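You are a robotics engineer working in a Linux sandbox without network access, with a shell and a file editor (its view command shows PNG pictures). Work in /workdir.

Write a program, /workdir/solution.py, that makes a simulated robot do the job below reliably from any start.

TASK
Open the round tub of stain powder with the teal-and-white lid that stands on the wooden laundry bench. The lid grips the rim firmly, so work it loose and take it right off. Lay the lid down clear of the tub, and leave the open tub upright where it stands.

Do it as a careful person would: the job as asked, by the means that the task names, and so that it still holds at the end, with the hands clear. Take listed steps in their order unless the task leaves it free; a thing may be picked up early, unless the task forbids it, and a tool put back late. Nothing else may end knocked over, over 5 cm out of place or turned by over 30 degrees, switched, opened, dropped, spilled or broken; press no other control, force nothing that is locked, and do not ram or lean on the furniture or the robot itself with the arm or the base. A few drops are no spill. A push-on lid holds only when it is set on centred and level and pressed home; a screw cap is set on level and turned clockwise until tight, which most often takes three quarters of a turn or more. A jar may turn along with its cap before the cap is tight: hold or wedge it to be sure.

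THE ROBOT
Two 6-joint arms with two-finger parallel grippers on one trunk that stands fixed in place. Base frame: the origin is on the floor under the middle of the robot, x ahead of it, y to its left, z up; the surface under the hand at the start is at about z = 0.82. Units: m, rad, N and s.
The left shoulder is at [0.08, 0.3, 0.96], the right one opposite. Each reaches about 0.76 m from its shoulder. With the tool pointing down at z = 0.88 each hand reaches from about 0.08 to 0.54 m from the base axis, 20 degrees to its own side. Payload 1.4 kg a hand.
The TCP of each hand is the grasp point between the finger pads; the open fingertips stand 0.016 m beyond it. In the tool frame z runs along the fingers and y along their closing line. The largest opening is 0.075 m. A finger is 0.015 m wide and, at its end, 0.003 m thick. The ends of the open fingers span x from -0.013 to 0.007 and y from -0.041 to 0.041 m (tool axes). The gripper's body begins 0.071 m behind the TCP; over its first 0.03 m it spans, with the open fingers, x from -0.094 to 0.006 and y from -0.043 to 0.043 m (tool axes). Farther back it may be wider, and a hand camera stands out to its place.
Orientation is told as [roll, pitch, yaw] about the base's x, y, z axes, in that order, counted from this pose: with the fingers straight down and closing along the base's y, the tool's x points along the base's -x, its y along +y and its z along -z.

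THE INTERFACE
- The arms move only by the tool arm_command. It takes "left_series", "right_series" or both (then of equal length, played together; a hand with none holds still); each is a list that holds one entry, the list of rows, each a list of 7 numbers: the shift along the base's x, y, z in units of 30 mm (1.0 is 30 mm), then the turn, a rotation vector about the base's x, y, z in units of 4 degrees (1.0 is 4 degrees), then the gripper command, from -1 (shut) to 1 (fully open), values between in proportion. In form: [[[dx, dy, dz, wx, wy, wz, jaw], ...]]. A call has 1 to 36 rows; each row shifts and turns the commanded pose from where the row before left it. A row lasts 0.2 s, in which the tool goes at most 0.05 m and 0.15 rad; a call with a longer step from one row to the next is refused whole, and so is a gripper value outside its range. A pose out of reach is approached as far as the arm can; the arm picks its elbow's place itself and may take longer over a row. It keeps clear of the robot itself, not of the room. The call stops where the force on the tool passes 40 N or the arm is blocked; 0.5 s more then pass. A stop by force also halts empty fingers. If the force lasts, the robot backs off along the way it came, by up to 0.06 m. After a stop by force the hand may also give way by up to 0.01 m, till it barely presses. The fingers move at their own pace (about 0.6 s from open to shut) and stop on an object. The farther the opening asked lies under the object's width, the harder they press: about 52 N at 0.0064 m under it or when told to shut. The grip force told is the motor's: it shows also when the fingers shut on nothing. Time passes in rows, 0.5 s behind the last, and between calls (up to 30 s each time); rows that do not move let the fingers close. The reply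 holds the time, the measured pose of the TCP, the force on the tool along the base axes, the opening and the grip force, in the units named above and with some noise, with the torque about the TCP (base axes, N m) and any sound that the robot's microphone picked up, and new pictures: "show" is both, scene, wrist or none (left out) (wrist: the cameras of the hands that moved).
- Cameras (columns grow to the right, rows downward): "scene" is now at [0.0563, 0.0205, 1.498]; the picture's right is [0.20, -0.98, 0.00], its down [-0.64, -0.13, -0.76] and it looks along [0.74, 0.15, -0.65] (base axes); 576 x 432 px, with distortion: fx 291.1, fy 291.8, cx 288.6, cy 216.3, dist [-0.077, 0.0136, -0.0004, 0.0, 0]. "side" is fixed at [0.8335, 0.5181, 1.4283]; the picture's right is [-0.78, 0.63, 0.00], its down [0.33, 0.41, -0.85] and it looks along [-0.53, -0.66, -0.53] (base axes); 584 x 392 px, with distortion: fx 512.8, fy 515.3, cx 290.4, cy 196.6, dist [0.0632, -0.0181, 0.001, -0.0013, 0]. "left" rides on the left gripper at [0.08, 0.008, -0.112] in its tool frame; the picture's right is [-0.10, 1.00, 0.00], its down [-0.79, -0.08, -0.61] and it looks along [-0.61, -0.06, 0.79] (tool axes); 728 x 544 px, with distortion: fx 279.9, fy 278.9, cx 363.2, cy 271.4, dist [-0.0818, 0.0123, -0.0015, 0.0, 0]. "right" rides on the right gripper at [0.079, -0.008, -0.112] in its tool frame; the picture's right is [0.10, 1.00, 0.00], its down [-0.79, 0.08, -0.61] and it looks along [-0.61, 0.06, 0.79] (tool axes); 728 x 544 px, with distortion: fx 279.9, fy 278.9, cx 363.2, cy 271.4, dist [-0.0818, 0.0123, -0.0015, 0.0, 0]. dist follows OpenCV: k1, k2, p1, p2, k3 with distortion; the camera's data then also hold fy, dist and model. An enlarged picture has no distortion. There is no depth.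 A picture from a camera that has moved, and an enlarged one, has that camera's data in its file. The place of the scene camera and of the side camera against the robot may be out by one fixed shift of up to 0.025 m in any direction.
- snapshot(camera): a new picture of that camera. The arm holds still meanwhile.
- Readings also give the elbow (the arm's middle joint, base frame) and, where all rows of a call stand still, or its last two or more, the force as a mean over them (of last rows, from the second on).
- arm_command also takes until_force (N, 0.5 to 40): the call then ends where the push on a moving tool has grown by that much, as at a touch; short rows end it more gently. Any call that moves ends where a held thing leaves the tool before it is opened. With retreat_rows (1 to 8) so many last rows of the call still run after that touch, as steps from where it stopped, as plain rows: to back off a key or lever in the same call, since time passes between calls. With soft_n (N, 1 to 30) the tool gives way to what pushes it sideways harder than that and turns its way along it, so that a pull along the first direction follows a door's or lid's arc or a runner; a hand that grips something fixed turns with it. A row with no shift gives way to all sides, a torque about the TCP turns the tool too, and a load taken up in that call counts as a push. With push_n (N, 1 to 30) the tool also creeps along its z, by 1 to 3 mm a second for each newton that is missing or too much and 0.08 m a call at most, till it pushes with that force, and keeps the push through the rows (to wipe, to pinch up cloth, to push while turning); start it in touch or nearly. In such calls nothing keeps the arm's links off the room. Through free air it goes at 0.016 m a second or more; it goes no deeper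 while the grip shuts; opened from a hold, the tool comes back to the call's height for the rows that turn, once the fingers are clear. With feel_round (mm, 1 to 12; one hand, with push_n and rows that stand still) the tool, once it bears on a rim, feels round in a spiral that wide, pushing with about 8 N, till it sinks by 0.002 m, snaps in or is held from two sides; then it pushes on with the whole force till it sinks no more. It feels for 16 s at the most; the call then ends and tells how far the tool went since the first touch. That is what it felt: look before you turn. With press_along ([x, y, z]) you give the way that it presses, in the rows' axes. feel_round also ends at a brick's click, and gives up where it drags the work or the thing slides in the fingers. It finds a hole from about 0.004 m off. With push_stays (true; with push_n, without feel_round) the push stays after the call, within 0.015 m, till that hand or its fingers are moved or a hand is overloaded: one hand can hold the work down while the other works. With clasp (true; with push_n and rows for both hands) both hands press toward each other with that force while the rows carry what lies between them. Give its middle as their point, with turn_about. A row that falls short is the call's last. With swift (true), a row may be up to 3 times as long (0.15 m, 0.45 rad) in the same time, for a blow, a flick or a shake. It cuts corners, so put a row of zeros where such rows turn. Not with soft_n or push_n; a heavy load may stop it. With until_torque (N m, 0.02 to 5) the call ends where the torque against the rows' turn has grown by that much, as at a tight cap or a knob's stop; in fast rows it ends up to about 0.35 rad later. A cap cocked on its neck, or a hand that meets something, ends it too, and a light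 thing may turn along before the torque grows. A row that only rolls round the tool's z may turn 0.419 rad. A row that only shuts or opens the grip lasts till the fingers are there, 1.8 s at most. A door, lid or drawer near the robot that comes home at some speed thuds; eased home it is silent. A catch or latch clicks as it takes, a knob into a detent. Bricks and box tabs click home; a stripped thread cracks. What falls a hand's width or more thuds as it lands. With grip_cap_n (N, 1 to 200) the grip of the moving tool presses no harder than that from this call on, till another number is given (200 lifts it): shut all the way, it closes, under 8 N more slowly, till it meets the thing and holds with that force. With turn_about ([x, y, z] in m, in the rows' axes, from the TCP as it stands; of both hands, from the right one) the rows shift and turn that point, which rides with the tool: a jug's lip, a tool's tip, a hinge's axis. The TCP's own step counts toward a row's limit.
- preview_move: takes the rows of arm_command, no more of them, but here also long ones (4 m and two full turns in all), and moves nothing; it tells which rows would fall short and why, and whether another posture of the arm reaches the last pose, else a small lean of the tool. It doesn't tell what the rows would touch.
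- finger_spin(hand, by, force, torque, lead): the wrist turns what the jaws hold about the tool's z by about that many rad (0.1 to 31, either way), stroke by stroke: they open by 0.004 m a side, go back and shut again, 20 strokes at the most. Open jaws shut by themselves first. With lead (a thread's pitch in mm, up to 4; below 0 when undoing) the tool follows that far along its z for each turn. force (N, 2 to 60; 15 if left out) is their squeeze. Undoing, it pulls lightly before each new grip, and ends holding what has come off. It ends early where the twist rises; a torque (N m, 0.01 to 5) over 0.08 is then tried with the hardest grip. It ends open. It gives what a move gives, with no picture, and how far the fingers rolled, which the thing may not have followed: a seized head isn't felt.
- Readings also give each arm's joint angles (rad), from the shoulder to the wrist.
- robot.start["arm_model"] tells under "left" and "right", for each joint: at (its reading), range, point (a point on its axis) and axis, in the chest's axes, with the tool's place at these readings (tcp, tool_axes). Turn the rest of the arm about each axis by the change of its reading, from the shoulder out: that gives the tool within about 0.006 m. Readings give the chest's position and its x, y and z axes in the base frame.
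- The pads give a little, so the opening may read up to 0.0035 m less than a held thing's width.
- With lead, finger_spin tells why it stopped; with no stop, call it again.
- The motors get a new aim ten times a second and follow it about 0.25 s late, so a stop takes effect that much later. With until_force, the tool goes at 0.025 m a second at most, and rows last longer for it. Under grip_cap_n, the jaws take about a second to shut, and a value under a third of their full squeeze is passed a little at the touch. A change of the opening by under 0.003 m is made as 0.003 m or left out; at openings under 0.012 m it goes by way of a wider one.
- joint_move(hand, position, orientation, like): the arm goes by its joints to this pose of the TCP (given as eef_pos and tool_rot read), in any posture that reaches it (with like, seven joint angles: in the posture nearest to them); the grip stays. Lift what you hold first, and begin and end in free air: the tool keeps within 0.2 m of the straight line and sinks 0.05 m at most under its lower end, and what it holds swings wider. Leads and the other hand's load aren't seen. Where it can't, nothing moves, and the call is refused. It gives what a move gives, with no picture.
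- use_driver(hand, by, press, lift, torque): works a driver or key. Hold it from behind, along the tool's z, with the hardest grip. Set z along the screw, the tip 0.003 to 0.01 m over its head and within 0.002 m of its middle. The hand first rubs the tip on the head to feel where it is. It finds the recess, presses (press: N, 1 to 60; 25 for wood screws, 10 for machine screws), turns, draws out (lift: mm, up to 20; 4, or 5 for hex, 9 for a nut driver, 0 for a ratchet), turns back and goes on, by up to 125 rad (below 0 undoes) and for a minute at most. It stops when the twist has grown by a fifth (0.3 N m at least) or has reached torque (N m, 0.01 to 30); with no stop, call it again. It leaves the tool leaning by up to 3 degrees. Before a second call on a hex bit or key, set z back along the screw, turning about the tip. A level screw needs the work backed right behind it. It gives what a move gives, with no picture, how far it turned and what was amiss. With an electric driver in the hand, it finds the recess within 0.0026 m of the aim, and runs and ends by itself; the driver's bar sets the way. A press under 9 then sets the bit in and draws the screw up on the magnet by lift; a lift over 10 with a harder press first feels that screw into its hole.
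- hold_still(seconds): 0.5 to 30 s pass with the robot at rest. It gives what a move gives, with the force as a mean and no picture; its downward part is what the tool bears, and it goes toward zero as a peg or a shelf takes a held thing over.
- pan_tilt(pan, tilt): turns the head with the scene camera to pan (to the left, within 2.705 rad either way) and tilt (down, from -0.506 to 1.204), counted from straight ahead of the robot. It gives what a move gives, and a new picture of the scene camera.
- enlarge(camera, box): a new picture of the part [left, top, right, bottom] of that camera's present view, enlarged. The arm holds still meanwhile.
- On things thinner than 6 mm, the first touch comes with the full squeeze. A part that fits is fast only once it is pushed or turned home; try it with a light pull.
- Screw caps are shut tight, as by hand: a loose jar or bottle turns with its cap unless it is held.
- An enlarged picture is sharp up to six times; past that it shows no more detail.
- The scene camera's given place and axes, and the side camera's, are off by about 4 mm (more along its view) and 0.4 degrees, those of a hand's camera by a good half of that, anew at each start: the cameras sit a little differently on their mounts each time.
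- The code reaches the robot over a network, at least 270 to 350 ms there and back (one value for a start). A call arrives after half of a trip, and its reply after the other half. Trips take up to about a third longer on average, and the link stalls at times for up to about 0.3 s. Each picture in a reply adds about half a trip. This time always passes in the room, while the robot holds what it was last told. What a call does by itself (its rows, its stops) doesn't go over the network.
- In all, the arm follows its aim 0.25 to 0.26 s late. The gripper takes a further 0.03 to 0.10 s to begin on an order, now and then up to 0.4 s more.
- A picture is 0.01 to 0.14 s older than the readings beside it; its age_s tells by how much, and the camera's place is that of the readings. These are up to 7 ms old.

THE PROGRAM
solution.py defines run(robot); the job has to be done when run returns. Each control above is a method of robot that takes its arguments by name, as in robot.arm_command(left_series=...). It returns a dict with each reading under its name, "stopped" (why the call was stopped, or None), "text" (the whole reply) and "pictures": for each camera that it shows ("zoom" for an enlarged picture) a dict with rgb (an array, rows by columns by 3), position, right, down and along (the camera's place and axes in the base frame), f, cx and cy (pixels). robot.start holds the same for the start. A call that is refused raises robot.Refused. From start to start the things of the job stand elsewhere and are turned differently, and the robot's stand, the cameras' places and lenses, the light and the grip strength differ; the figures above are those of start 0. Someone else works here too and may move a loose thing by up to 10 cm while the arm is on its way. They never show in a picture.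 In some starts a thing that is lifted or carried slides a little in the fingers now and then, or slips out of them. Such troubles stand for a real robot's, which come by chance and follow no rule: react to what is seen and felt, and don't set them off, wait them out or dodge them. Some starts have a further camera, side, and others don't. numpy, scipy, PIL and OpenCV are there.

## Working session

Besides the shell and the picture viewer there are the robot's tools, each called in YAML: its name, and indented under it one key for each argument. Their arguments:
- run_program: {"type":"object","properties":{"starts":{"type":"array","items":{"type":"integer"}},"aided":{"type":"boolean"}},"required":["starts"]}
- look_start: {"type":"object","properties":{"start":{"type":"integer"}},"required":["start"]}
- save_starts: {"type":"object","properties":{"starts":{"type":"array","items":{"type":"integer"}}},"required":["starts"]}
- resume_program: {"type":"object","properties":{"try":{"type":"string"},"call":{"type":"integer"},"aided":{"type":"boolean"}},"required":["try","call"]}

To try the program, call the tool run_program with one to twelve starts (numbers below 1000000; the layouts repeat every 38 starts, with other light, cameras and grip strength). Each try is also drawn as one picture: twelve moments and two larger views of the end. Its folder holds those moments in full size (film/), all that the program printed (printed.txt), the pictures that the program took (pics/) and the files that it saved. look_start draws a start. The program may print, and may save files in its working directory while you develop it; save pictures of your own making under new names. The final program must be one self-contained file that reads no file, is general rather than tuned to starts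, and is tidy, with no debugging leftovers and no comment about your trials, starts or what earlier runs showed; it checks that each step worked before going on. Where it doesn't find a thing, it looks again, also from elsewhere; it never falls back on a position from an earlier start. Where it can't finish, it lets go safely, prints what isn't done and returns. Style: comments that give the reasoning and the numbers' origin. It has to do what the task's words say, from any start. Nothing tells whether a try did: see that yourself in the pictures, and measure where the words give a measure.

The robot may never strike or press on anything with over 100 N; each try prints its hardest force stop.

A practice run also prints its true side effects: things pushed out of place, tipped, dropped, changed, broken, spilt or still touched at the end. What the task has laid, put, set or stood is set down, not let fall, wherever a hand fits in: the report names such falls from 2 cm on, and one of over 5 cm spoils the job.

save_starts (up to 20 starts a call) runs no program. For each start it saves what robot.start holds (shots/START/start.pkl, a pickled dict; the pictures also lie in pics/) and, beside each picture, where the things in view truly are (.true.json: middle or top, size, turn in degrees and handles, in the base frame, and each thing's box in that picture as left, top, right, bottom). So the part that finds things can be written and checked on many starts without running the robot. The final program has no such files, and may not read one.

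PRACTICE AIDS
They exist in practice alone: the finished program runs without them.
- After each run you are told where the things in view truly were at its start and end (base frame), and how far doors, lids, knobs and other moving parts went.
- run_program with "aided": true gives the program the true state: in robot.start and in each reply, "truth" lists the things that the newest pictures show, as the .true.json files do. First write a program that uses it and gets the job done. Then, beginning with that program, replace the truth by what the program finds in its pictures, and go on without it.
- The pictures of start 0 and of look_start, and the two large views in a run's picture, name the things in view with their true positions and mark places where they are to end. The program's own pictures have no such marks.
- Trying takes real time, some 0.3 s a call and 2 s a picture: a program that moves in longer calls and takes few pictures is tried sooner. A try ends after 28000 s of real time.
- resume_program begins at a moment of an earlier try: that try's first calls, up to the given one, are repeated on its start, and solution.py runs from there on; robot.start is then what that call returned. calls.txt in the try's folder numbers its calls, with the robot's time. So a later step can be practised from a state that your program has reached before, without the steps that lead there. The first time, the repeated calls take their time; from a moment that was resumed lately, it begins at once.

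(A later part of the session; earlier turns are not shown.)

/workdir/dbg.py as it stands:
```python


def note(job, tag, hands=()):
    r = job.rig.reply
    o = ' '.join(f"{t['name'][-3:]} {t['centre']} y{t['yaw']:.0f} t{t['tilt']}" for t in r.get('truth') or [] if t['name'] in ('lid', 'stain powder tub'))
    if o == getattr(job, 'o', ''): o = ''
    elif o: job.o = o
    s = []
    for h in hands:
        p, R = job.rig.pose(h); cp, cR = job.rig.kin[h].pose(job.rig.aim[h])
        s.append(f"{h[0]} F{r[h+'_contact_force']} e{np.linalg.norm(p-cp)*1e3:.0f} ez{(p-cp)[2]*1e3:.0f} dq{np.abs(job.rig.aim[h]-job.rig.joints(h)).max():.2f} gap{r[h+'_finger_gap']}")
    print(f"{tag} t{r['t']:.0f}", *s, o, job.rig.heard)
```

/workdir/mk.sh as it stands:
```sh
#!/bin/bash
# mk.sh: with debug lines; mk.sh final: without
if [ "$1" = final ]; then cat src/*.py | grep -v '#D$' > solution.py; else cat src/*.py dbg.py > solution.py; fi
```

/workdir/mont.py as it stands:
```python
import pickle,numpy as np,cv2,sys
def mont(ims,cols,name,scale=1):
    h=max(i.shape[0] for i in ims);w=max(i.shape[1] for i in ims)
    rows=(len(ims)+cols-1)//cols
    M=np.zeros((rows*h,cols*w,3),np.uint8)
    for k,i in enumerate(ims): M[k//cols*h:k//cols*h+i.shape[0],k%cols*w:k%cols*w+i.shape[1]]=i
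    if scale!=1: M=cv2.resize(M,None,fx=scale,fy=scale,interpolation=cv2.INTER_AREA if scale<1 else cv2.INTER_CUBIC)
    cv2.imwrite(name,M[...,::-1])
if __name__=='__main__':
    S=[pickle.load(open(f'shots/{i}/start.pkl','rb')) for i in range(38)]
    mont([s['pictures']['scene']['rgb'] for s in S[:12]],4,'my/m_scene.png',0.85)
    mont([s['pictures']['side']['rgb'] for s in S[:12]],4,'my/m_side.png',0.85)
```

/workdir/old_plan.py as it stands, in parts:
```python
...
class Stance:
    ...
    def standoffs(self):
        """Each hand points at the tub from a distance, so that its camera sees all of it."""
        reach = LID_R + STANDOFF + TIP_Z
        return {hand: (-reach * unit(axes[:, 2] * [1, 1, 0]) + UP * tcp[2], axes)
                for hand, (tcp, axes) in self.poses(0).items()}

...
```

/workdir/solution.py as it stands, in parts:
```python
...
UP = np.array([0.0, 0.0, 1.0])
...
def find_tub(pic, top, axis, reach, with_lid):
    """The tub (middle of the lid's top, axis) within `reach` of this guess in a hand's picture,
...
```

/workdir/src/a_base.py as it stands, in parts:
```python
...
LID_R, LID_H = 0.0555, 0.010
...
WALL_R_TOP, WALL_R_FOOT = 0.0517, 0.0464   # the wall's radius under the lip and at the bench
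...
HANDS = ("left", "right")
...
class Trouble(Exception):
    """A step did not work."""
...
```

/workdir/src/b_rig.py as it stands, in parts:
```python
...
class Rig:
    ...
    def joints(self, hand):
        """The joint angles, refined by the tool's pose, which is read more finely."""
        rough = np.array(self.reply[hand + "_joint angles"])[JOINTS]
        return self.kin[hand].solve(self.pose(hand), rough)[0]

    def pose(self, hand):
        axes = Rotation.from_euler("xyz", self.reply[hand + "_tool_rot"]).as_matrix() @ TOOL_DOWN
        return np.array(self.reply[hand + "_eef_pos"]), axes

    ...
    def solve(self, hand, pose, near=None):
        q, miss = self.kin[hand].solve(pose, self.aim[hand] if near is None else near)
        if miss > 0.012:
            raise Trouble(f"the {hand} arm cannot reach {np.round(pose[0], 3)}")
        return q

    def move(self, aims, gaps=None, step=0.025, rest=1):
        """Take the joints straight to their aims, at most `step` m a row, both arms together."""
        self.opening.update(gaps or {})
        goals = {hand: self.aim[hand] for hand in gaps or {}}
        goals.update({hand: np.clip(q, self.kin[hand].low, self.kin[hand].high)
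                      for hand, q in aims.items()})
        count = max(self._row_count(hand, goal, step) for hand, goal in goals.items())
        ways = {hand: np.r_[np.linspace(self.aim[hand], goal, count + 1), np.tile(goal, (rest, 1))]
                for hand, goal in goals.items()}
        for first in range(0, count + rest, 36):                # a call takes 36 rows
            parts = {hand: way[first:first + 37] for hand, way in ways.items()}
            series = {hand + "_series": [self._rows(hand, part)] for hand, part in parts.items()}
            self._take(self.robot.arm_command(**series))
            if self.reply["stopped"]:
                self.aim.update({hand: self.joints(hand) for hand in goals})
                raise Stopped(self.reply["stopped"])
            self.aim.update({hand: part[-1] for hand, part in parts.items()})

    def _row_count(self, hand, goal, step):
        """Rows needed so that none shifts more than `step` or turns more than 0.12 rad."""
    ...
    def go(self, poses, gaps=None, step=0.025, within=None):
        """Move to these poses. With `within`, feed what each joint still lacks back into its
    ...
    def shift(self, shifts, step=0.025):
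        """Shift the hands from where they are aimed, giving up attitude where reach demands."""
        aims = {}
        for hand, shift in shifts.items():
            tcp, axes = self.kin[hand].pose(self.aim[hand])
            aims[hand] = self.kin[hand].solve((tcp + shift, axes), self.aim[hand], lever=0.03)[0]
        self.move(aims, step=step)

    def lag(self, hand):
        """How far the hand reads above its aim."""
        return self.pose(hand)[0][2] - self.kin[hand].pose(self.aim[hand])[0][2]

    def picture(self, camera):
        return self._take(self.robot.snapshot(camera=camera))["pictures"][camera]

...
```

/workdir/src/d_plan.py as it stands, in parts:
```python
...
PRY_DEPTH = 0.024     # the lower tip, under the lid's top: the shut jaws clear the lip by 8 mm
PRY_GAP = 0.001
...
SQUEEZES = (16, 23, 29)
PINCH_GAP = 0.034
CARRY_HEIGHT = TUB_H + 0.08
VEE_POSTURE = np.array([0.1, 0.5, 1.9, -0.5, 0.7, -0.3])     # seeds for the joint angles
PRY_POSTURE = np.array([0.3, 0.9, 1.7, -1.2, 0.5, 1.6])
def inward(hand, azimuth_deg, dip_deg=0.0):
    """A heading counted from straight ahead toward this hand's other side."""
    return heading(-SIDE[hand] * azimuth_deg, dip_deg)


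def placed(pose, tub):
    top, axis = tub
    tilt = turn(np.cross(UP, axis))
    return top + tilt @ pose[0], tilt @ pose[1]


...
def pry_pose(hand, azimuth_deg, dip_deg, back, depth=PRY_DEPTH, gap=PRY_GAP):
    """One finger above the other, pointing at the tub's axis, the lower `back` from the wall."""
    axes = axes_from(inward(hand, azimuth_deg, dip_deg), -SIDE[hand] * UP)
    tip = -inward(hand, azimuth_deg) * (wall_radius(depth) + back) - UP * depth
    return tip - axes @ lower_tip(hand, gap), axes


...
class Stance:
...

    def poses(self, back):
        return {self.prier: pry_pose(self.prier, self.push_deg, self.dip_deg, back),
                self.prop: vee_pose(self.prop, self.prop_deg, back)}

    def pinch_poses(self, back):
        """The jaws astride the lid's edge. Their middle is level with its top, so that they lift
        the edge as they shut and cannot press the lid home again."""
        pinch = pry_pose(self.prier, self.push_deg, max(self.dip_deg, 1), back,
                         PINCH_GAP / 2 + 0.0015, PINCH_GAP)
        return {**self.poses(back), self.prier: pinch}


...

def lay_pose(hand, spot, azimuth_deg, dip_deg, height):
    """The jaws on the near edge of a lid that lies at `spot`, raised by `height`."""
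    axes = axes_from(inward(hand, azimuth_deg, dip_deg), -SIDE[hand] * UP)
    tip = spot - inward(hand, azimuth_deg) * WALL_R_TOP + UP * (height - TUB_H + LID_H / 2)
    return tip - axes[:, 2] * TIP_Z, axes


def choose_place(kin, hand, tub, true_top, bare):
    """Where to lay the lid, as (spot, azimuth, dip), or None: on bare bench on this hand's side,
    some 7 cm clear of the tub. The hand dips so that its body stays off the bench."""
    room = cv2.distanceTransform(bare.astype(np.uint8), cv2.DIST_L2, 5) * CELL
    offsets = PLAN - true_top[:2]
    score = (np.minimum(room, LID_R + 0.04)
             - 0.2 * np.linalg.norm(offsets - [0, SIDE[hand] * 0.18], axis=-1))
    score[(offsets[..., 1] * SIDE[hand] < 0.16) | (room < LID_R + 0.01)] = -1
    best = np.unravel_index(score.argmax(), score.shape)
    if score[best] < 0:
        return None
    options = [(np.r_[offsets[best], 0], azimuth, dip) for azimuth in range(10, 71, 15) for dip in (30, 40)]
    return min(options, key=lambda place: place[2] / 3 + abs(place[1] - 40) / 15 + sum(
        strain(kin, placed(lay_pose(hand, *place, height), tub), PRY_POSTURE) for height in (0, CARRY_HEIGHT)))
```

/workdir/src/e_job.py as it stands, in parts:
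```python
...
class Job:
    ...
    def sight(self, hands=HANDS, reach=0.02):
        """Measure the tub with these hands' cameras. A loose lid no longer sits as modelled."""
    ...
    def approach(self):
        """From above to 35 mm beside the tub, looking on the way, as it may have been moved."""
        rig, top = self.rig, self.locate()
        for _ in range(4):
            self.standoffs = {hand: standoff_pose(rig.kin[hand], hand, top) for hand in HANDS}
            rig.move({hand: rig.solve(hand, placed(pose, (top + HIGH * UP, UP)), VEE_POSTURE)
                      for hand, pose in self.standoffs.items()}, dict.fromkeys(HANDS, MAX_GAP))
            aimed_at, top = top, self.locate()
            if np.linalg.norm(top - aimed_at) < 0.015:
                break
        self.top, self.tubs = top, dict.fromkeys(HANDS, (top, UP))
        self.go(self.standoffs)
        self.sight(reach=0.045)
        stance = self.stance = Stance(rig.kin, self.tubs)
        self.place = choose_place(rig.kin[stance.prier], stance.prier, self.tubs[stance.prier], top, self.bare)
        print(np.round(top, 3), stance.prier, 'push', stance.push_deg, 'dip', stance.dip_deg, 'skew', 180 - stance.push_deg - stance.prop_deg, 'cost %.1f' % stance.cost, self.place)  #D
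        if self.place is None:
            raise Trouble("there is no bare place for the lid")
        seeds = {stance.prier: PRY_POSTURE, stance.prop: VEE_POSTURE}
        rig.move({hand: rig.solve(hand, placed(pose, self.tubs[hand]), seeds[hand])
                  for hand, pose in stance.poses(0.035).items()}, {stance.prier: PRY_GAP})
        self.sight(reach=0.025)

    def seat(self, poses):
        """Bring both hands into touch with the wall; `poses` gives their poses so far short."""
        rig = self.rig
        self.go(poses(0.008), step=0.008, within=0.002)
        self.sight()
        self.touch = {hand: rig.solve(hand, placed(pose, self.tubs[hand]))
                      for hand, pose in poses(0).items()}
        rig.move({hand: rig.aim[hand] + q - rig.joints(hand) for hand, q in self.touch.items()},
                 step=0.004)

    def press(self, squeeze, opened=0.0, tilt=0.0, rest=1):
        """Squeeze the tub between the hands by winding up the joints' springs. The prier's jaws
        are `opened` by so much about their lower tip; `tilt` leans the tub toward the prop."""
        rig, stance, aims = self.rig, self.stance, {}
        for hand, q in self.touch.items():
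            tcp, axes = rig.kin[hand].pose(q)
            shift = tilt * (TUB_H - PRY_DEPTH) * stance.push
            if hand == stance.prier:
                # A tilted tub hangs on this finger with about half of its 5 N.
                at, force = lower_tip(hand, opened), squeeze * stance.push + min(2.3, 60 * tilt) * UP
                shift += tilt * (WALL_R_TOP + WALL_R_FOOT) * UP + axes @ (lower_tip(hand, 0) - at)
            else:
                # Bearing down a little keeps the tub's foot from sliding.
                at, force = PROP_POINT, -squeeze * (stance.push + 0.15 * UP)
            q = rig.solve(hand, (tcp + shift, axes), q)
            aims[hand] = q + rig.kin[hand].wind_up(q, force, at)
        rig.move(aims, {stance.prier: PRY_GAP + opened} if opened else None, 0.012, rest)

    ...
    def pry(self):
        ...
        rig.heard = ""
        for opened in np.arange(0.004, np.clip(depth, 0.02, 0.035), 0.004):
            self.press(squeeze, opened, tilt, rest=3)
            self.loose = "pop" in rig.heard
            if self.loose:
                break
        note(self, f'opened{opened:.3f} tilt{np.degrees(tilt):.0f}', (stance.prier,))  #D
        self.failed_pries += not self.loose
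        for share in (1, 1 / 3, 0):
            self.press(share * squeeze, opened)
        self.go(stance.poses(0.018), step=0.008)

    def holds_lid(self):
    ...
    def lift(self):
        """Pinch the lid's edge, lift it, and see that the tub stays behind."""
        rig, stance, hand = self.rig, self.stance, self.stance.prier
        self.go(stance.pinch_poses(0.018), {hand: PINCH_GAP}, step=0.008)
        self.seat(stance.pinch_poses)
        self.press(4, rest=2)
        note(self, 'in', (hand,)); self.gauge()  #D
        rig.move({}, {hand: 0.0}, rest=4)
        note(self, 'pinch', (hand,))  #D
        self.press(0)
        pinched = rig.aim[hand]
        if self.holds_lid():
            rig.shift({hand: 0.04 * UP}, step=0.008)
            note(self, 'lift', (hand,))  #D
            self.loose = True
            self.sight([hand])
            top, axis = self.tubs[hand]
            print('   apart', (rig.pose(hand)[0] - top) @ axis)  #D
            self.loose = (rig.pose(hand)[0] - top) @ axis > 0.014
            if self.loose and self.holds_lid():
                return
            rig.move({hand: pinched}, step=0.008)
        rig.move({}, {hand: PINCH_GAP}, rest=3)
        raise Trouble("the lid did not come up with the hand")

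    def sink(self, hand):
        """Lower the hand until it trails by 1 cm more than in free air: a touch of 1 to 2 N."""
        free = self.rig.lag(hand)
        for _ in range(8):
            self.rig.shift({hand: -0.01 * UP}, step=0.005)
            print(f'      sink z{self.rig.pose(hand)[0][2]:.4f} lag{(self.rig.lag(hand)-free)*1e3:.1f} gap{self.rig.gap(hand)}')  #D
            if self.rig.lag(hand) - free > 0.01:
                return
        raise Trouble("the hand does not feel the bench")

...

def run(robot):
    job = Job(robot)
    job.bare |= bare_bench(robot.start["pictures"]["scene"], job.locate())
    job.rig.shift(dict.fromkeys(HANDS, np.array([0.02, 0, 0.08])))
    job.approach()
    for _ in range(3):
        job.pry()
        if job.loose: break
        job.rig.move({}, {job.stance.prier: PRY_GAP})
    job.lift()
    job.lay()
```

```bash
cd /workdir && cat src/c1_scene.py src/c2_fit.py; cat mv2.py crop.py
```

```text
# ---- Seeing ------------------------------------------------------------------------------------
def project(pic, points):
    """Pixels of these points; those behind the camera or far outside its view go off picture."""
    rel = np.asarray(points, float) - pic["position"]
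    depth = np.maximum(rel @ pic["along"], 1e-6)
    x, y = rel @ pic["right"] / depth, rel @ pic["down"] / depth
    r2 = np.minimum(x * x + y * y, 4.0)
    k1, k2, p1, p2, k3 = pic["dist"]
    gain = 1 + k1 * r2 + k2 * r2 ** 2 + k3 * r2 ** 3
    u = x * gain + 2 * p1 * x * y + p2 * (r2 + 2 * x * x)
    v = y * gain + 2 * p2 * x * y + p1 * (r2 + 2 * y * y)
    pixels = np.stack([pic["cx"] + pic["f"] * u, pic["cy"] + pic["fy"] * v], -1)
    return np.where(r2[..., None] < 4.0, pixels, -1000.0)


def sample(image, pixels, outside=0.0):
    """The image's values at these pixels, interpolated."""
    flat = pixels.reshape(-1, 2).astype(np.float32)
    padded = np.pad(flat, ((0, -len(flat) % 1024), (0, 0))).reshape(-1, 1024, 2)
    values = cv2.remap(image.astype(np.float32), padded, None, cv2.INTER_LINEAR,
                       borderMode=cv2.BORDER_CONSTANT, borderValue=outside)
    depth = image.shape[2:]
    return values.reshape((-1,) + depth)[:len(flat)].reshape(pixels.shape[:-1] + depth)


def tealness(rgb):
    """About 0.2 on the lid and the label, in light or shade; near or below 0 on grey and wood."""
    rgb = np.asarray(rgb, np.float32)
    return (rgb[..., 1:].min(-1) - rgb[..., 0]) / (rgb.sum(-1) + 25)


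CELL = 0.002
PLAN = np.stack(np.meshgrid(np.arange(0.15, 0.95, CELL), np.arange(-0.6, 0.6, CELL),
                            indexing="ij"), -1)


def plan_view(pic, z):
    """The picture laid onto the level plane at this height."""
    return sample(pic["rgb"], project(pic, np.dstack([PLAN, np.full(PLAN.shape[:2], z)])))


def ring_mean(image, inner, outer):
    """At each cell of a plan view, the mean over a ring about it."""
    steps = np.arange(-int(outer / CELL), int(outer / CELL) + 1) * CELL
    radius = np.hypot(*np.meshgrid(steps, steps))
    kernel = ((radius >= inner) & (radius <= outer)).astype(np.float32)
    return cv2.filter2D(image.astype(np.float32), -1, kernel / kernel.sum())


def find_lid(pic, z):
    """The middle of the lid's top at this height, or None: a teal ring round an 80 mm white disc.
    The lid scores over 0.8, nothing else over 0.4."""
    view = plan_view(pic, z)
    teal = np.clip((tealness(view) - 0.08) / 0.07, 0, 1)
    pale = (1 - teal) * (view.min(-1) > np.maximum(0.6 * view.max(-1), 40))
    score = ring_mean(teal, 0.043, 0.053) * ring_mean(pale, 0, 0.038)
    best = np.unravel_index(score.argmax(), score.shape)
    return np.r_[PLAN[best], z] if score[best] > 0.5 else None


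def bare_bench(pic, top):
    """Which cells of the plan show bare wood: the tint found round the tub, in light or shade."""
    shades = np.log(cv2.blur(plan_view(pic, BENCH_Z), (3, 3)) + 5)
    tint = shades[..., ::2] - shades[..., 1:2]
    apart = np.linalg.norm(PLAN - top[:2], axis=-1)
    wood = np.median(tint[(apart > 0.08) & (apart < 0.12)], axis=0)
    return np.linalg.norm(tint - wood, axis=-1) < 0.45 * np.linalg.norm(wood)


RANDOM = np.random.default_rng(0)


def around(pic, top, axis):
    """Axes with z along this axis and x toward the camera, and the camera's place in them."""
    toward = pic["position"] - top
    axes = axes_from(axis, np.cross(axis, toward))
    return axes, toward @ axes


def circle(radius, depth, angles):
    """Points at these angles on a circle about z, so far under the origin."""
    angles, radius, depth = np.broadcast_arrays(angles, radius, depth)
    return np.stack([radius * np.cos(angles), radius * np.sin(angles), -depth], -1)


def search_tub(pic, top, axis, reach):
    """Guesses (top, axis), best first, for the tub within `reach` of `top`: random poses are
    rated by the colours that they predict, and the best are scattered ever less widely."""
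    axes, camera = around(pic, top, axis)
    ends = np.array([-1, 1]) * np.arccos(LID_R / camera[0])
    front = np.linspace(-0.75, 0.75, 9) * ends[1]
    lid, band, strip = LID_H / 2, (LID_H + LABEL_TOP) / 2, LABEL_TOP + 0.003
    blurred = cv2.GaussianBlur(pic["rgb"], (0, 0), 1.0)
    teal = np.clip((tealness(blurred) - 0.03) / 0.1, 0, 1)
    dark = np.clip((90.0 - blurred[..., 0]) / 40, 0, 1)
    clues = [(teal, circle(LID_R, lid, front), 1.0),
             (teal, circle(WALL_R_TOP, strip, front), 1.0),
             (teal, circle(WALL_R_TOP, band, front), -1.0),
             (teal, circle(LID_R + 0.003, lid, ends), -1.0),
             (teal, circle(WALL_R_TOP + 0.003, strip, ends), -1.0),
             (dark, circle(WALL_R_FOOT, LABEL_FOOT - 0.004, front), 0.7),
             (dark, circle(WALL_R_FOOT + 0.004, TUB_H + 0.004, front), -0.7)]
    spread = np.array([reach, reach, 0.03, 0.12, 0.12])
    poses = RANDOM.uniform(-1, 1, (20000, 5)) * spread
    for share in (0.2, 0.14, 0.1, 0.07, 0.05, 0.03, 0):
        shift, tilt = poses[:, None, :3], poses[:, None, 3:] @ np.eye(3)[:2]
        score = sum(weight * sample(image, project(
            pic, top + (points + shift + np.cross(tilt, points)) @ axes.T)).mean(1)
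            for image, points, weight in clues)
        best = poses[np.argsort(-score)[:150]]
        poses = np.tile(best, (20, 1)) + RANDOM.normal(size=(3000, 5)) * spread * share
        poses[:150] = best
    return [(top + axes @ pose[:3], turn(axes[:, :2] @ pose[3:]) @ axis) for pose in best[::15]]


def ring_edges(camera, radius, depth, light_side):
    """Edge model of a ring's near half: points, tangents and the way to the lighter side."""
    angles = np.linspace(-0.85, 0.85, 25) * np.arccos(radius / camera[0])
    return (circle(radius, depth, angles), circle(1, 0, angles + np.pi / 2),
            np.tile(light_side * UP, (25, 1)))


def tub_edges(camera, with_lid):
    """The label's upper and lower edge, the wall's outline and, if asked, the lid's lower edge."""
    depths = np.tile(np.linspace(LABEL_TOP + 0.003, LABEL_FOOT - 0.003, 18), 2)
    angles = np.repeat([-1, 1], 18) * np.arccos(wall_radius(-camera[2]) / camera[0])
    edges = [ring_edges(camera, wall_radius(LABEL_TOP), LABEL_TOP, 1),
             ring_edges(camera, wall_radius(LABEL_FOOT), LABEL_FOOT, -1),
             (circle(wall_radius(depths), depths, angles), np.tile(UP, (36, 1)), np.zeros((36, 3)))]
    if with_lid:
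        # From below, the lid's dark underside reaches in to the wall.
        edges.append(ring_edges(camera, LID_R if -camera[2] < LID_H else LIP_R, LID_H, -1))
    return edges


def find_edges(pic, shades, points, tangents, lighter, span):
    """For each model point: its pixel, the edge's normal, the way along that to the strongest
    step within `span` pixels, and whether there is one. Teal has next to no red, so steps of
    known sign are sought in red; outlines, whose background is unknown, in all colours."""
    pixels = project(pic, points)
    normals = unit((project(pic, points + 1e-3 * tangents) - pixels)[:, ::-1] * [1, -1] + 1e-9)
    sign = np.sign(((project(pic, points + 1e-3 * lighter) - pixels) * normals).sum(1))
    ways = np.arange(-span - 1.5, span + 1.6, 0.5)
    lines = pixels[:, None] + ways[:, None] * normals[:, None]
    profile = sample(shades, lines)
    rise = profile[:, 4:] - profile[:, :-4]
    strength = np.where(sign[:, None] != 0, rise[..., 0] * sign[:, None],
                        np.linalg.norm(rise, axis=-1))
    rows, peak = np.arange(len(points)), strength[:, 1:-1].argmax(1) + 1
    before, at, after = (strength[rows, peak + i] for i in (-1, 0, 1))
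    offsets = ways[peak + 2] + 0.25 * (after - before) / np.maximum(2 * at - before - after, 1e-6)
    inside = ((lines > 1) & (lines < np.array(shades.shape[1::-1]) - 2)).all((1, 2))
    return pixels, normals, offsets, inside & (at > 0.06) & (at >= before) & (at >= after)


def fit_tub(pic, shades, top, axis, with_lid, spans):
    """Shift and tilt the tub until its edges lie on the picture's. Also returns, for each edge,
    the share of its points that agree."""
    prior, moved = np.repeat([1 / 0.02, 1 / 0.06], [3, 2]), np.zeros(5)   # the guess: m, rad
    for span in spans:
        axes, camera = around(pic, top, axis)
        edges = tub_edges(camera, with_lid)
        arms, tangents, lighter = (np.concatenate(part) @ axes.T for part in zip(*edges))
        pixels, normals, offsets, found = find_edges(
            pic, shades, top + arms, tangents, lighter, span)
        motions = [*np.eye(3), np.cross(axes[:, 0], arms), np.cross(axes[:, 1], arms)]
        slopes = np.stack([((project(pic, top + arms + 1e-4 * motion) - pixels) * normals).sum(1)
                           for motion in motions], 1) / 1e-4
        step = np.zeros(5)
        for scale in (span, span / 2, span / 4, span / 4):          # Cauchy weights
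            weight = found / np.sqrt(1 + ((offsets - slopes @ step) / scale) ** 2) / 1.5
            step = np.linalg.lstsq(np.vstack([slopes * weight[:, None], np.diag(prior)]),
                                   np.r_[offsets * weight, -prior * moved], rcond=None)[0]
        moved += step
        top, axis = top + step[:3], turn(axes[:, :2] @ step[3:]) @ axis
    # Outlines are pale and blurred, so they get more leeway (pixels) than the printed edges.
    agrees = found & (np.abs(offsets) < np.where(lighter.any(1), 1.2, 2.2))
    ends = np.cumsum([len(edge[0]) for edge in edges])[:-1]
    return top, axis, [part.mean() for part in np.split(agrees, ends)]


def find_tub(pic, top, axis, reach, with_lid):
    """The tub (middle of the lid's top, axis) within `reach` of this guess in a hand's picture,
    or None. A right fit has over half of every edge, a wrong one under a third of some edge."""
    if np.linalg.norm(np.cross(pic["position"] - top, axis)) < 2 * LID_R:
        return None
    shades = cv2.GaussianBlur(np.log(pic["rgb"].astype(np.float32) + 15), (0, 0), 0.8)
    fits = [fit_tub(pic, shades, *guess, with_lid, (8, 6, 4, 3))
            for guess in search_tub(pic, top, axis, reach)]
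    top, axis, _ = max(fits, key=lambda fit: sum(fit[2]))
    top, axis, shares = fit_tub(pic, shades, top, axis, with_lid, (4, 3, 3))
    return (top, axis) if min(shares) > 0.42 else None
import sys,cv2,glob
from mont import mont
cols=int(sys.argv[1]); sc=float(sys.argv[2]); ims=[]
for a in sys.argv[3:]:
    for f in sorted(glob.glob(a)):
        im=cv2.imread(f)[...,::-1].copy(); cv2.putText(im,f.replace('runs/','').replace('/pics','')[:-4],(5,22),0,0.8,(255,255,0),2); ims.append(im)
mont(ims,cols,'my/v.png',sc)
import sys,cv2,glob
from mont import mont
cols=int(sys.argv[1]); sc=float(sys.argv[2]); x0,y0,x1,y1=map(int,sys.argv[3].split(',')); ims=[]
for a in sys.argv[4:]:
    for f in sorted(glob.glob(a)):
        im=cv2.resize(cv2.imread(f)[y0:y1,x0:x1,::-1],None,fx=sc,fy=sc,interpolation=cv2.INTER_CUBIC); cv2.putText(im,f.replace('runs/','').replace('/pics','')[:-4],(5,16),0,0.55,(255,255,0),1); ims.append(im)
mont(ims,cols,'my/v.png',1)
```

```bash
cd /workdir && ls runs | tail -5; ls runs/023_start28 runs/023_start28/pics; cat runs/023_start28/printed.txt; cat runs/023_start28/calls.txt | cut -c1-120 | head -70
```

```text
022_start2
022_start6
022_start9
023_start0
023_start28
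runs/023_start28:
calls.txt
film
film.png
pics
printed.txt
solution.py

runs/023_start28/pics:
000_left.json
000_left.png
000_right.json
000_right.png
000_scene.json
000_scene.png
000_side.json
000_side.png
001_scene.json
001_scene.png
003_scene.json
003_scene.png
005_scene.json
005_scene.png
007_left.json
007_left.png
008_right.json
008_right.png
011_left.json
011_left.png
012_right.json
012_right.png
016_left.json
016_left.png
017_right.json
017_right.png
022_left.json
022_left.png
024_left.json
024_left.png
043_left.json
043_left.png
044_right.json
044_right.png
048_left.json
048_left.png
[0.464 0.002 0.949] left push 85 dip 0 skew 16 cost 8.6 (array([0.012, 0.18 , 0.   ]), 40, 30)
N16 t31 l F[-3.5, 13.6, 0.4] e27 ez-4 dq0.07 gap0.0 r F[-0.7, -12.8, 1.0] e47 ez-1 dq0.11 gap0.0752 tub [0.457, -0.007, 0.883] y107 t0 lid [0.457, -0.007, 0.944] y107 t0 
   depth 24.9 lean -0.3
   depth 25.1 lean 5.4
opened0.012 tilt6 t39 l F[0.7, 13.4, -4.3] e31 ez-15 dq0.07 gap0.0132 tub [0.458, -0.015, 0.886] y106 t5 lid [0.458, -0.021, 0.949] y106 t6 heard: pop
in t60 l F[-1.1, 3.8, 1.6] e10 ez5 dq0.03 gap0.034 tub [0.462, -0.016, 0.883] y106 t0 lid [0.462, -0.021, 0.948] y109 t6 heard: pop
   depth 10.6 lean -0.9
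pinch t64 l F[-0.2, 3.5, -0.3] e8 ez-1 dq0.03 gap0.0 tub [0.462, -0.013, 0.883] y106 t0 lid [0.462, -0.023, 0.949] y109 t8 heard: pop
Traceback (most recent call last):
  File "solution.py", line 755, in run
    job.lift()
    ~~~~~~~~^^
  File "solution.py", line 712, in lift
    raise Trouble("the lid did not come up with the hand")
<run_path>.Trouble: the lid did not come up with the hand
1 0.3 s snapshot
2 2.5 s arm_command
3 2.8 s snapshot
4 7.3 s arm_command
5 7.6 s snapshot
6 10.2 s arm_command
7 10.5 s snapshot
8 11.5 s snapshot
9 18.8 s arm_command
10 19.1 s snapshot
11 20.1 s snapshot
12 22.7 s arm_command
13 24.0 s arm_command
14 24.3 s snapshot
15 25.4 s snapshot
16 27.7 s arm_command
17 29.1 s arm_command
18 30.8 s arm_command
19 31.1 s snapshot
20 33.5 s arm_command
21 33.8 s snapshot
22 36.1 s arm_command
23 37.8 s arm_command
24 39.4 s arm_command
25 40.8 s arm_command
26 42.5 s arm_command
27 43.9 s arm_command
28 45.5 s arm_command
29 47.2 s arm_command
30 48.6 s arm_command
31 49.8 s arm_command
32 51.1 s arm_command
33 52.4 s arm_command
34 53.6 s arm_command
35 54.8 s arm_command
36 55.1 s snapshot
37 56.2 s snapshot
38 58.8 s arm_command
39 60.5 s arm_command
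40 60.8 s snapshot
41 63.7 s arm_command
42 65.2 s arm_command
43 67.0 s arm_command
```

```bash
cd /workdir && cat runs/023_start0/printed.txt; ls runs/023_start0/pics
```

```text
[0.546 0.07  0.949] right push 90 dip -6 skew 24 cost 3.1 (array([ 0.  , -0.18,  0.  ]), 40, 30)
N16 t32 r F[1.3, -12.8, -0.5] e47 ez-6 dq0.09 gap0.0 l F[0.2, 15.2, 1.6] e61 ez2 dq0.13 gap0.075 tub [0.544, 0.1, 0.883] y-166 t0 lid [0.544, 0.1, 0.944] y-166 t0 
   depth 27.0 lean 5.8
opened0.016 tilt0 t40 r F[7.4, -13.1, -3.0] e47 ez-8 dq0.09 gap0.0172 tub [0.544, 0.1, 0.883] y-167 t0 lid [0.544, 0.101, 0.946] y-167 t1 heard: pop
in t58 r F[-1.0, -3.3, 2.0] e15 ez10 dq0.02 gap0.0344 tub [0.545, 0.103, 0.883] y-166 t0 lid [0.545, 0.104, 0.948] y-165 t4 heard: pop
   depth 5.1 lean -0.8
pinch t61 r F[-1.1, -4.2, 2.1] e13 ez9 dq0.02 gap0.0086 tub [0.544, 0.101, 0.883] y-167 t0 lid [0.544, 0.103, 0.953] y-165 t10 heard: pop
lift t65 r F[-0.3, 1.0, -3.1] e13 ez-13 dq0.03 gap0.0085 tub [0.544, 0.101, 0.883] y-167 t0 lid [0.544, 0.103, 0.968] y-165 t10 heard: pop
   apart 0.04310708818656134
over t71 r F[4.5, 0.6, -0.4] e2 ez-1 dq0.01 gap0.0085 tub [0.544, 0.101, 0.883] y-167 t0 lid [0.527, -0.084, 0.97] y142 t31 heard: pop
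      sink z0.8897 lag3.7 gap0.0085
      sink z0.8840 lag8.0 gap0.0085
      sink z0.8788 lag12.8 gap0.0085
edge t80 r F[-1.4, -0.2, 3.8] e20 ez19 dq0.03 gap0.0085 tub [0.544, 0.101, 0.883] y-167 t0 lid [0.553, -0.076, 0.844] y143 t21 heard: pop
open t83 r F[-4.0, -2.1, 3.7] e12 ez11 dq0.13 gap0.0244 tub [0.544, 0.101, 0.883] y-167 t0 lid [0.555, -0.075, 0.827] y143 t3 heard: pop
      sink z0.8502 lag8.9 gap0.0243
      sink z0.8501 lag18.8 gap0.0245
down t87 r F[-4.6, -3.5, 9.8] e31 ez30 dq0.17 gap0.0245 tub [0.544, 0.101, 0.883] y-167 t0 lid [0.56, -0.071, 0.828] y143 t3 heard: pop
end t92 tub [0.544, 0.101, 0.883] y-167 t0 lid [0.56, -0.071, 0.825] y142 t0 heard: pop
000_left.json
000_left.png
000_right.json
000_right.png
000_scene.json
000_scene.png
000_side.json
000_side.png
001_scene.json
001_scene.png
003_scene.json
003_scene.png
005_scene.json
005_scene.png
007_left.json
007_left.png
008_right.json
008_right.png
011_left.json
011_left.png
012_right.json
012_right.png
016_left.json
016_left.png
017_right.json
017_right.png
022_right.json
022_right.png
039_left.json
039_left.png
040_right.json
040_right.png
044_right.json
044_right.png
049_right.json
049_right.png
053_right.json
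053_right.png
054_scene.json
054_scene.png
060_right.json
060_right.png
064_right.json
064_right.png
067_right.json
067_right.png
071_scene.json
071_scene.png
```

```bash
cd /workdir && python3 crop.py 3 2 215,90,515,330 runs/023_start28/pics/02[24]_left.png runs/023_start28/pics/04[38]_left.png runs/023_start28/pics/044_right.png runs/023_start0/pics/040_right.png runs/023_start0/pics/044_right.png runs/023_start0/pics/049_right.png runs/023_start0/pics/039_left.png
```

```text
(no output)
```

View /workdir/my/v.png

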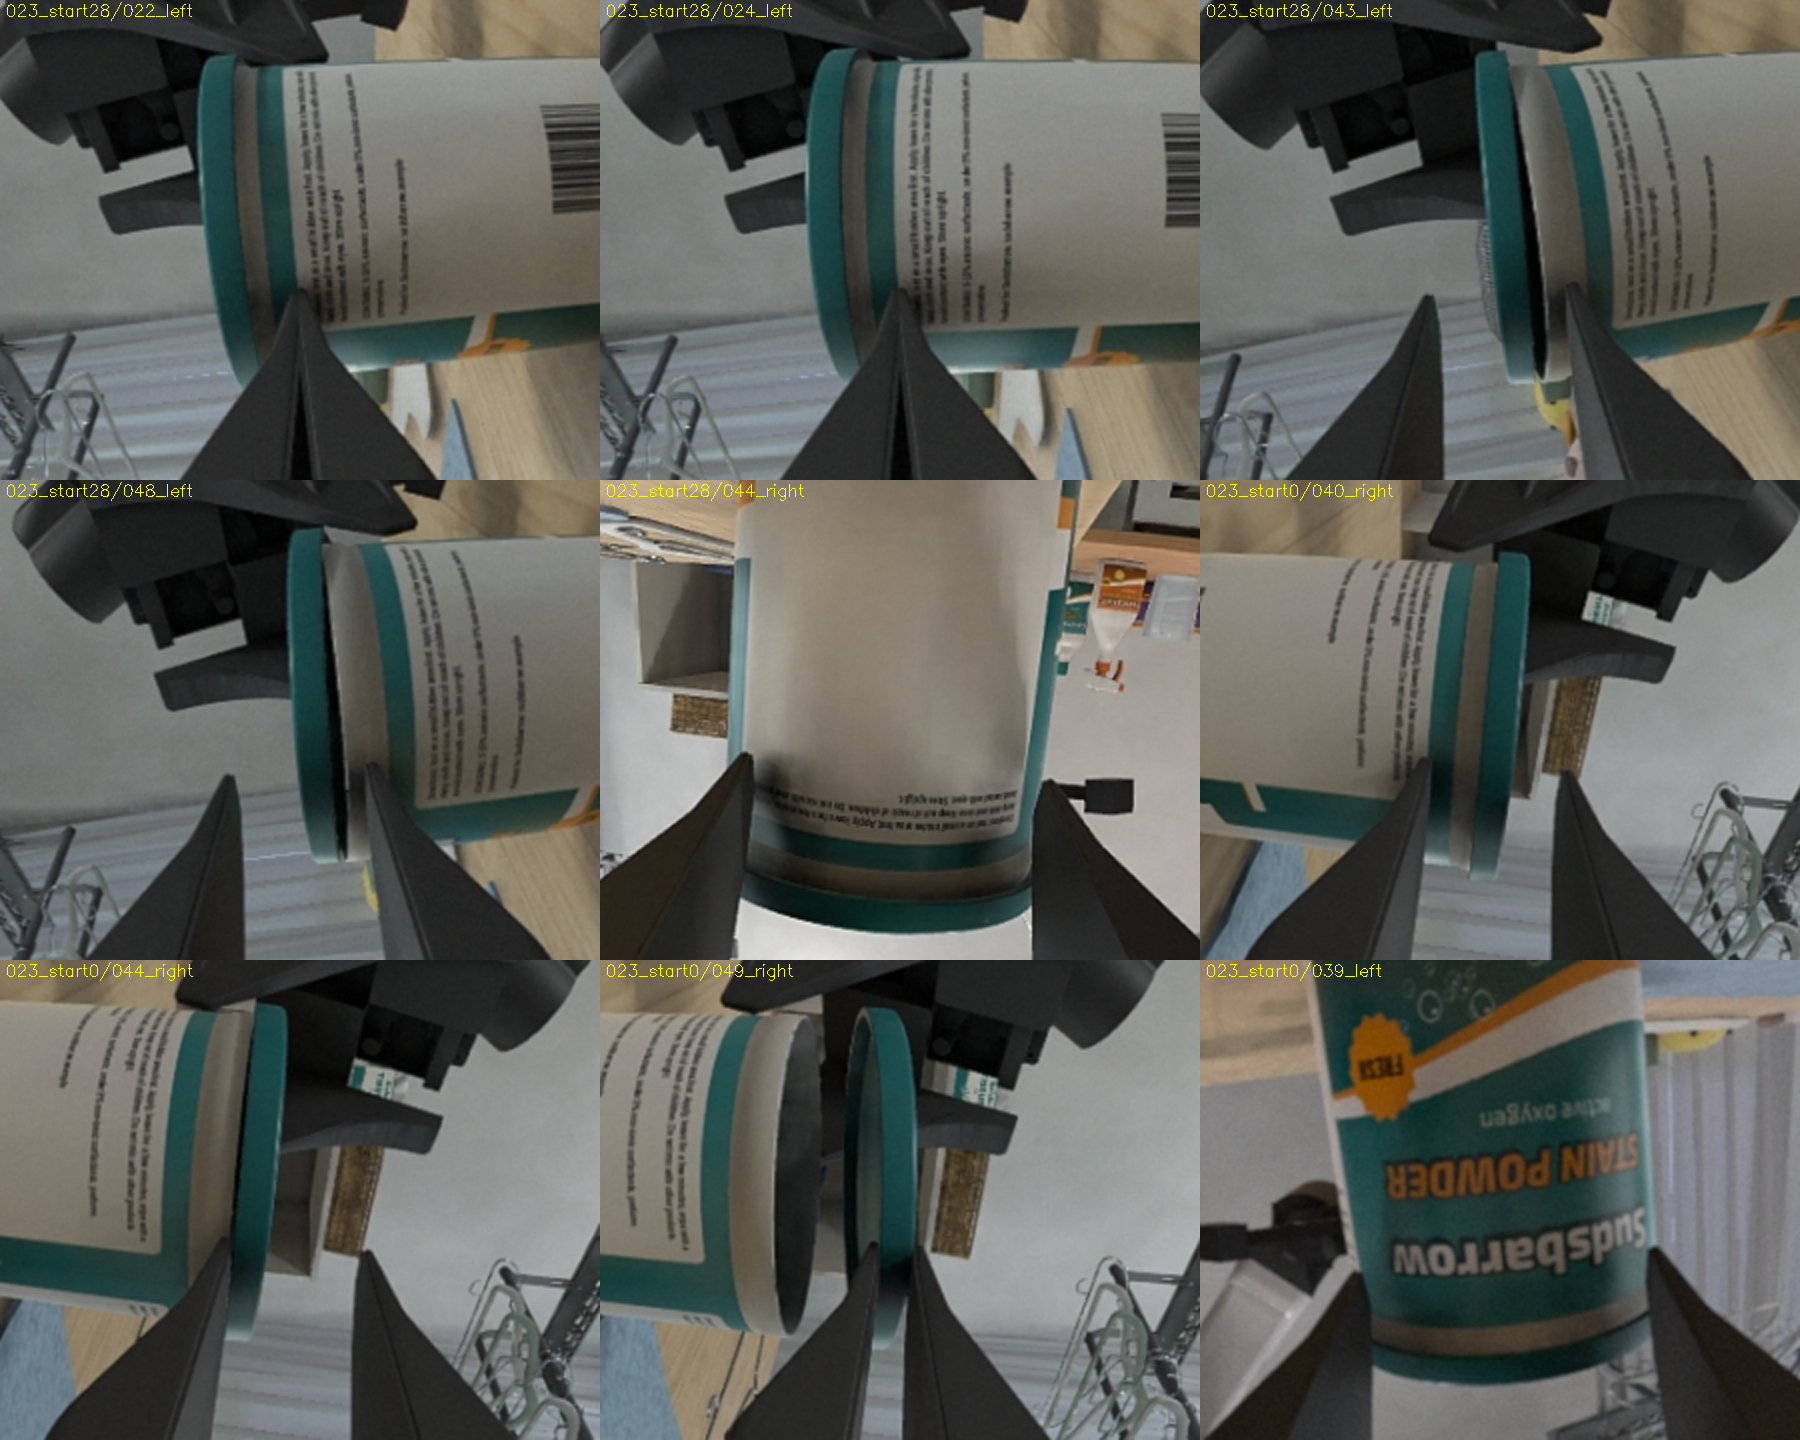

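```bash
cd /workdir && cat > t5.py <<'E'
import json,sys,glob,cv2,numpy as np
from solution import *
def load(f):
    d=json.load(open(f[:-4]+'.json')); d={k:(np.array(v) if isinstance(v,list) else v) for k,v in d.items()}
    d['rgb']=cv2.imread(f)[...,::-1].copy(); return d
for run,hand,top in (('023_start0','right',[0.544,0.1,0.949]),('023_start28','left',[0.46,-0.01,0.949])):
    top=np.array(top);axis=UP
    for f in sorted(glob.glob(f'runs/{run}/pics/0*_{hand}.png'))[1:8]:
        p=load(f)
        t=find_tub(p,top,axis,0.045,False)
        if t is not None: top,axis=t
        print(f[5:],np.round(p['position'],4),np.round(p['along'],3),None if t is None else (np.round(t[0],4),np.round(t[1],3)))
E
python3 t5.py; cat runs/023_start0/calls.txt | sed -n 15,50p | tr '\n' ';'
```

```text
023_start0/pics/008_right.png [ 0.3623 -0.1262  0.8794] [0.613 0.689 0.388] (array([0.5164, 0.0876, 0.9732]), array([-0.07 , -0.014,  0.997]))
023_start0/pics/012_right.png [ 0.4412 -0.1234  0.9257] [0.598 0.776 0.203] (array([0.5246, 0.097 , 0.9531]), array([-0.107, -0.018,  0.994]))
023_start0/pics/017_right.png [ 0.4514 -0.0876  0.9008] [0.593 0.775 0.219] (array([0.5214, 0.0994, 0.9539]), array([-0.109, -0.022,  0.994]))
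023_start0/pics/022_right.png [ 0.4453 -0.0745  0.8982] [0.588 0.778 0.221] (array([0.5182, 0.1054, 0.9562]), array([-0.108, -0.024,  0.994]))
023_start0/pics/040_right.png [ 0.4403 -0.0811  0.9369] [0.6   0.79  0.128] (array([0.5256, 0.1006, 0.9598]), array([-0.105, -0.032,  0.994]))
023_start0/pics/044_right.png [ 0.4479 -0.0778  0.9492] [0.594 0.79  0.151] (array([0.5269, 0.1045, 0.9575]), array([-0.107, -0.036,  0.994]))
023_start0/pics/049_right.png [ 0.4483 -0.0782  0.9691] [0.597 0.792 0.124] (array([0.5319, 0.1086, 0.9477]), array([-0.121, -0.075,  0.99 ]))
023_start28/pics/007_left.png [0.3568 0.2499 0.8777] [ 0.343 -0.857  0.386] (array([ 0.4506, -0.0112,  0.9605]), array([-0.047,  0.007,  0.999]))
023_start28/pics/011_left.png [0.3547 0.1924 0.9275] [ 0.676 -0.73   0.101] (array([ 0.4525, -0.0072,  0.9528]), array([-0.033, -0.002,  0.999]))
023_start28/pics/016_left.png [0.3585 0.1736 0.9205] [ 0.673 -0.734  0.089] (array([ 0.4506, -0.0087,  0.953 ]), array([-0.035,  0.002,  0.999]))
023_start28/pics/022_left.png [0.3563 0.1606 0.92  ] [ 0.668 -0.739  0.087] (array([ 0.4501, -0.0125,  0.9542]), array([-0.037,  0.007,  0.999]))
023_start28/pics/024_left.png [0.3585 0.1489 0.9295] [ 0.667 -0.74   0.089] (array([ 0.4508, -0.0259,  0.959 ]), array([-0.045, -0.091,  0.995]))
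023_start28/pics/043_left.png [0.3563 0.1544 0.9651] [ 0.676 -0.737  0.009] (array([ 0.457 , -0.0203,  0.9534]), array([-0.027, -0.018,  0.999]))
023_start28/pics/048_left.png [0.3631 0.1541 0.9541] [ 0.66  -0.748  0.066] (array([ 0.4601, -0.0237,  0.9519]), array([-0.03 , -0.015,  0.999]))
15 26.2 s snapshot;16 28.6 s arm_command;17 30.0 s arm_command;18 31.9 s arm_command;19 32.2 s snapshot;20 34.5 s arm_command;21 36.2 s arm_command;22 37.8 s arm_command;23 39.5 s arm_command;24 40.7 s arm_command;25 42.5 s arm_command;26 44.0 s arm_command;27 45.6 s arm_command;28 47.4 s arm_command;29 48.9 s arm_command;30 50.1 s arm_command;31 51.4 s arm_command;32 52.7 s arm_command;33 53.0 s snapshot;34 54.1 s snapshot;35 56.5 s arm_command;36 58.2 s arm_command;37 58.5 s snapshot;38 61.3 s arm_command;39 62.8 s arm_command;40 65.0 s arm_command;41 65.3 s snapshot;42 67.3 s arm_command;43 71.2 s arm_command;44 71.5 s snapshot;45 72.0 s snapshot;46 74.5 s arm_command;47 76.2 s arm_command;48 77.8 s arm_command;49 79.5 s arm_command;50 79.8 s snapshot;
```

```bash
cd /workdir && python3 - <<'E'
import re
s=open('src/e_job.py').read()
s=s.replace('''    def press(self, squeeze, opened=0.0, tilt=0.0, rest=1):
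        """Squeeze the tub between the hands by winding up the joints' springs. The prier's jaws
        are `opened` by so much about their lower tip; `tilt` leans the tub toward the prop."""''','''    def press(self, squeeze, opened=0.0, tilt=0.0, gap=None, rest=1):
        """Squeeze the tub between the hands by winding up the joints' springs. The prier's jaws
        are `opened` by so much about their lower tip; `tilt` leans the tub toward the prop."""''')
s=s.replace("rig.move(aims, {stance.prier: PRY_GAP + opened} if opened else None, 0.012, rest)","rig.move(aims, {stance.prier: (gap or PRY_GAP) + opened}, 0.012, rest)")
s=s.replace('''        for share in (1, 1 / 3, 0):
            self.press(share * squeeze, opened)
        self.go(stance.poses(0.018), step=0.008)
''','''        self.press(squeeze, tilt=tilt, rest=3)
        rig.picture(stance.prier); note(self, 'shut', (stance.prier,))  #D
        for share in (1, 1 / 3, 0)[tilt == 0:]:
            self.press(share * squeeze)
        rig.picture(stance.prier); note(self, 'eased', (stance.prier,))  #D
        self.go(stance.poses(0.03, 0.008), step=0.008)
        self.sight(reach=0.025)
        note(self, 'back', (stance.prier,))  #D
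''')
s=s.replace('''        self.go(stance.pinch_poses(0.018), {hand: PINCH_GAP}, step=0.008)
        self.seat(stance.pinch_poses)
        self.press(4, rest=2)
''','''        self.go(stance.pinch_poses(0.03), {hand: PINCH_GAP}, step=0.008)
        self.seat(stance.pinch_poses)
        self.press(3, gap=PINCH_GAP, rest=2)
''')
s=s.replace('''        self.press(0)
        pinched''','''        rig.move(self.touch)
        pinched''')
s=s.replace('''            self.sight([hand])
            top, axis = self.tubs[hand]
''','''            self.sight([hand])
            top, axis = self.tubs[hand]
            self.tubs[hand] = seated
''').replace("        pinched = rig.aim[hand]\n","        pinched, seated = rig.aim[hand], self.tubs[hand]\n")
s=s.replace('''        self.sight()
        self.touch =''','''        self.sight()
        note(self, 'near', (self.stance.prier,))  #D
        self.touch =''')
s=s.replace('''                 step=0.004)

''','''                 step=0.004)
        note(self, 'touch', (self.stance.prier,)); print('   z-touch', [round((rig.pose(h)[0] - rig.kin[h].pose(q)[0])[2]*1e3, 1) for h, q in self.touch.items()])  #D

''')
s=s.replace('''        self.go(self.standoffs)
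        self.sight(reach=0.045)
''','''        note(self, 'high')  #D
        self.go(self.standoffs)
        self.sight(reach=0.045)
        note(self, 'standoff')  #D
''').replace('''        self.sight(reach=0.025)

    def seat''','''        self.sight(reach=0.025)
        note(self, '35mm')  #D

    def seat''')
a=s.index('    def sink(self'); b=s.index('def run(robot)')
s=s[:a]+'''    def sink(self, hand, free):
        """Lower the hand until it trails by 1 cm more than in free air: a touch of 1 to 2 N."""
        for _ in range(14):
            self.rig.shift({hand: -0.008 * UP}, step=0.004)
            print(f'z{self.rig.pose(hand)[0][2]:.4f}/{(self.rig.lag(hand)-free)*1e3:.1f}', end=' ')  #D
            if self.rig.lag(hand) - free > 0.01:
                return
        raise Trouble("the hand does not feel the bench")

    def lay(self):
        """Set the lid's far edge on the bench, let the near one down on the open lower finger
        and draw that out from under it."""
        rig, hand, (spot, azimuth, dip) = self.rig, self.stance.prier, self.place
        rig.shift({hand: 0.015 * UP})
        top, axis = self.tubs[hand]
        there = top + spot, axis
        rig.move({hand: rig.solve(hand, placed(lay_pose(hand, azimuth, dip, CARRY_HEIGHT), there), PRY_POSTURE),
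                  self.stance.prop: rig.solve(self.stance.prop, placed(self.standoffs[self.stance.prop], self.tubs[self.stance.prop]), VEE_POSTURE)}, step=0.02)
        rig.picture(hand); note(self, 'over', (hand,))  #D
        slant = 2 * LID_R * np.sin(np.radians(dip))
        rig.go({hand: placed(lay_pose(hand, azimuth, dip, slant + 0.05), there)}, step=0.02)
        rig.shift({hand: -0.024 * UP}, step=0.004)
        free = rig.lag(hand)
        rig.picture(hand); note(self, 'free', (hand,))  #D
        self.sink(hand, free)
        rig.picture(hand); note(self, 'edge', (hand,))  #D
        rig.move({}, {hand: 0.02}, rest=3)
        rig.picture(hand); note(self, 'open', (hand,))  #D
        self.sink(hand, free + 0.004)
        rig.picture(hand); note(self, 'down', (hand,))  #D
        rig.shift({hand: -0.045 * inward(hand, azimuth) + 0.012 * UP}, step=0.006)
        rig.shift({hand: 0.16 * UP})
        rig.picture('scene'); note(self, 'end')  #D


'''+s[b:]
s=s.replace('''    job.approach()
    for _ in range(3):''','''    note(job, 'start')  #D
    job.approach()
    for _ in range(3):''').replace("        job.rig.move({}, {job.stance.prier: PRY_GAP})\n","")
open('src/e_job.py','w').write(s)

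s=open('src/d_plan.py').read()
s=s.replace("PINCH_GAP = 0.034","PINCH_GAP = 0.046")
s=s.replace('''    def poses(self, back):
        return {self.prier: pry_pose(self.prier, self.push_deg, self.dip_deg, back),''','''    def poses(self, back, lower=0.0):
        return {self.prier: pry_pose(self.prier, self.push_deg, self.dip_deg, back, PRY_DEPTH + lower),''')
s=s.replace("PINCH_GAP / 2 + 0.0015, PINCH_GAP)","PINCH_GAP / 2 + 0.0015 + LID_H / 2, PINCH_GAP)")
s=s.replace('''def lay_pose(hand, spot, azimuth_deg, dip_deg, height):
    """The jaws on the near edge of a lid that lies at `spot`, raised by `height`."""''','''def lay_pose(hand, azimuth_deg, dip_deg, height):
    """The jaws on the near edge of a lid that lies on the bench, raised by `height`."""''')
s=s.replace("tip = spot - inward(hand, azimuth_deg) * WALL_R_TOP","tip = -inward(hand, azimuth_deg) * WALL_R_TOP")
s=s.replace("placed(lay_pose(hand, *place, height), tub)","placed(lay_pose(hand, *place[1:], height), (tub[0] + place[0], tub[1]))")
open('src/d_plan.py','w').write(s)
s=open('src/b_rig.py').read()
s=s.replace('''            self.aim.update({hand: part[-1] for hand, part in parts.items()})
''','''            self.aim.update({hand: part[-1] for hand, part in parts.items()})
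            log(self)  #D
''')
open('src/b_rig.py','w').write(s)
open('dbg.py','a').write('''

def log(rig):
    import json, inspect
    with open('log.jsonl', 'a') as f:
        f.write(json.dumps(dict(t=rig.reply['t'], by=[x.function for x in inspect.stack(0)[2:5]], **{h: [rig.aim[h].tolist(), rig.joints(h).tolist()] for h in HANDS})) + '\\n')
''')
s=open('dbg.py').read()
s=s.replace("*s, o, job.rig.heard)","*s, o, job.rig.heard if job.rig.heard != getattr(job, 'h', '') else ''); job.h = job.rig.heard")
s=s.replace("F{r[h+'_contact_force']} ","")
open('dbg.py','w').write(s)
E
./mk.sh && python3 -c "import solution"
```

```text
(no output)
```

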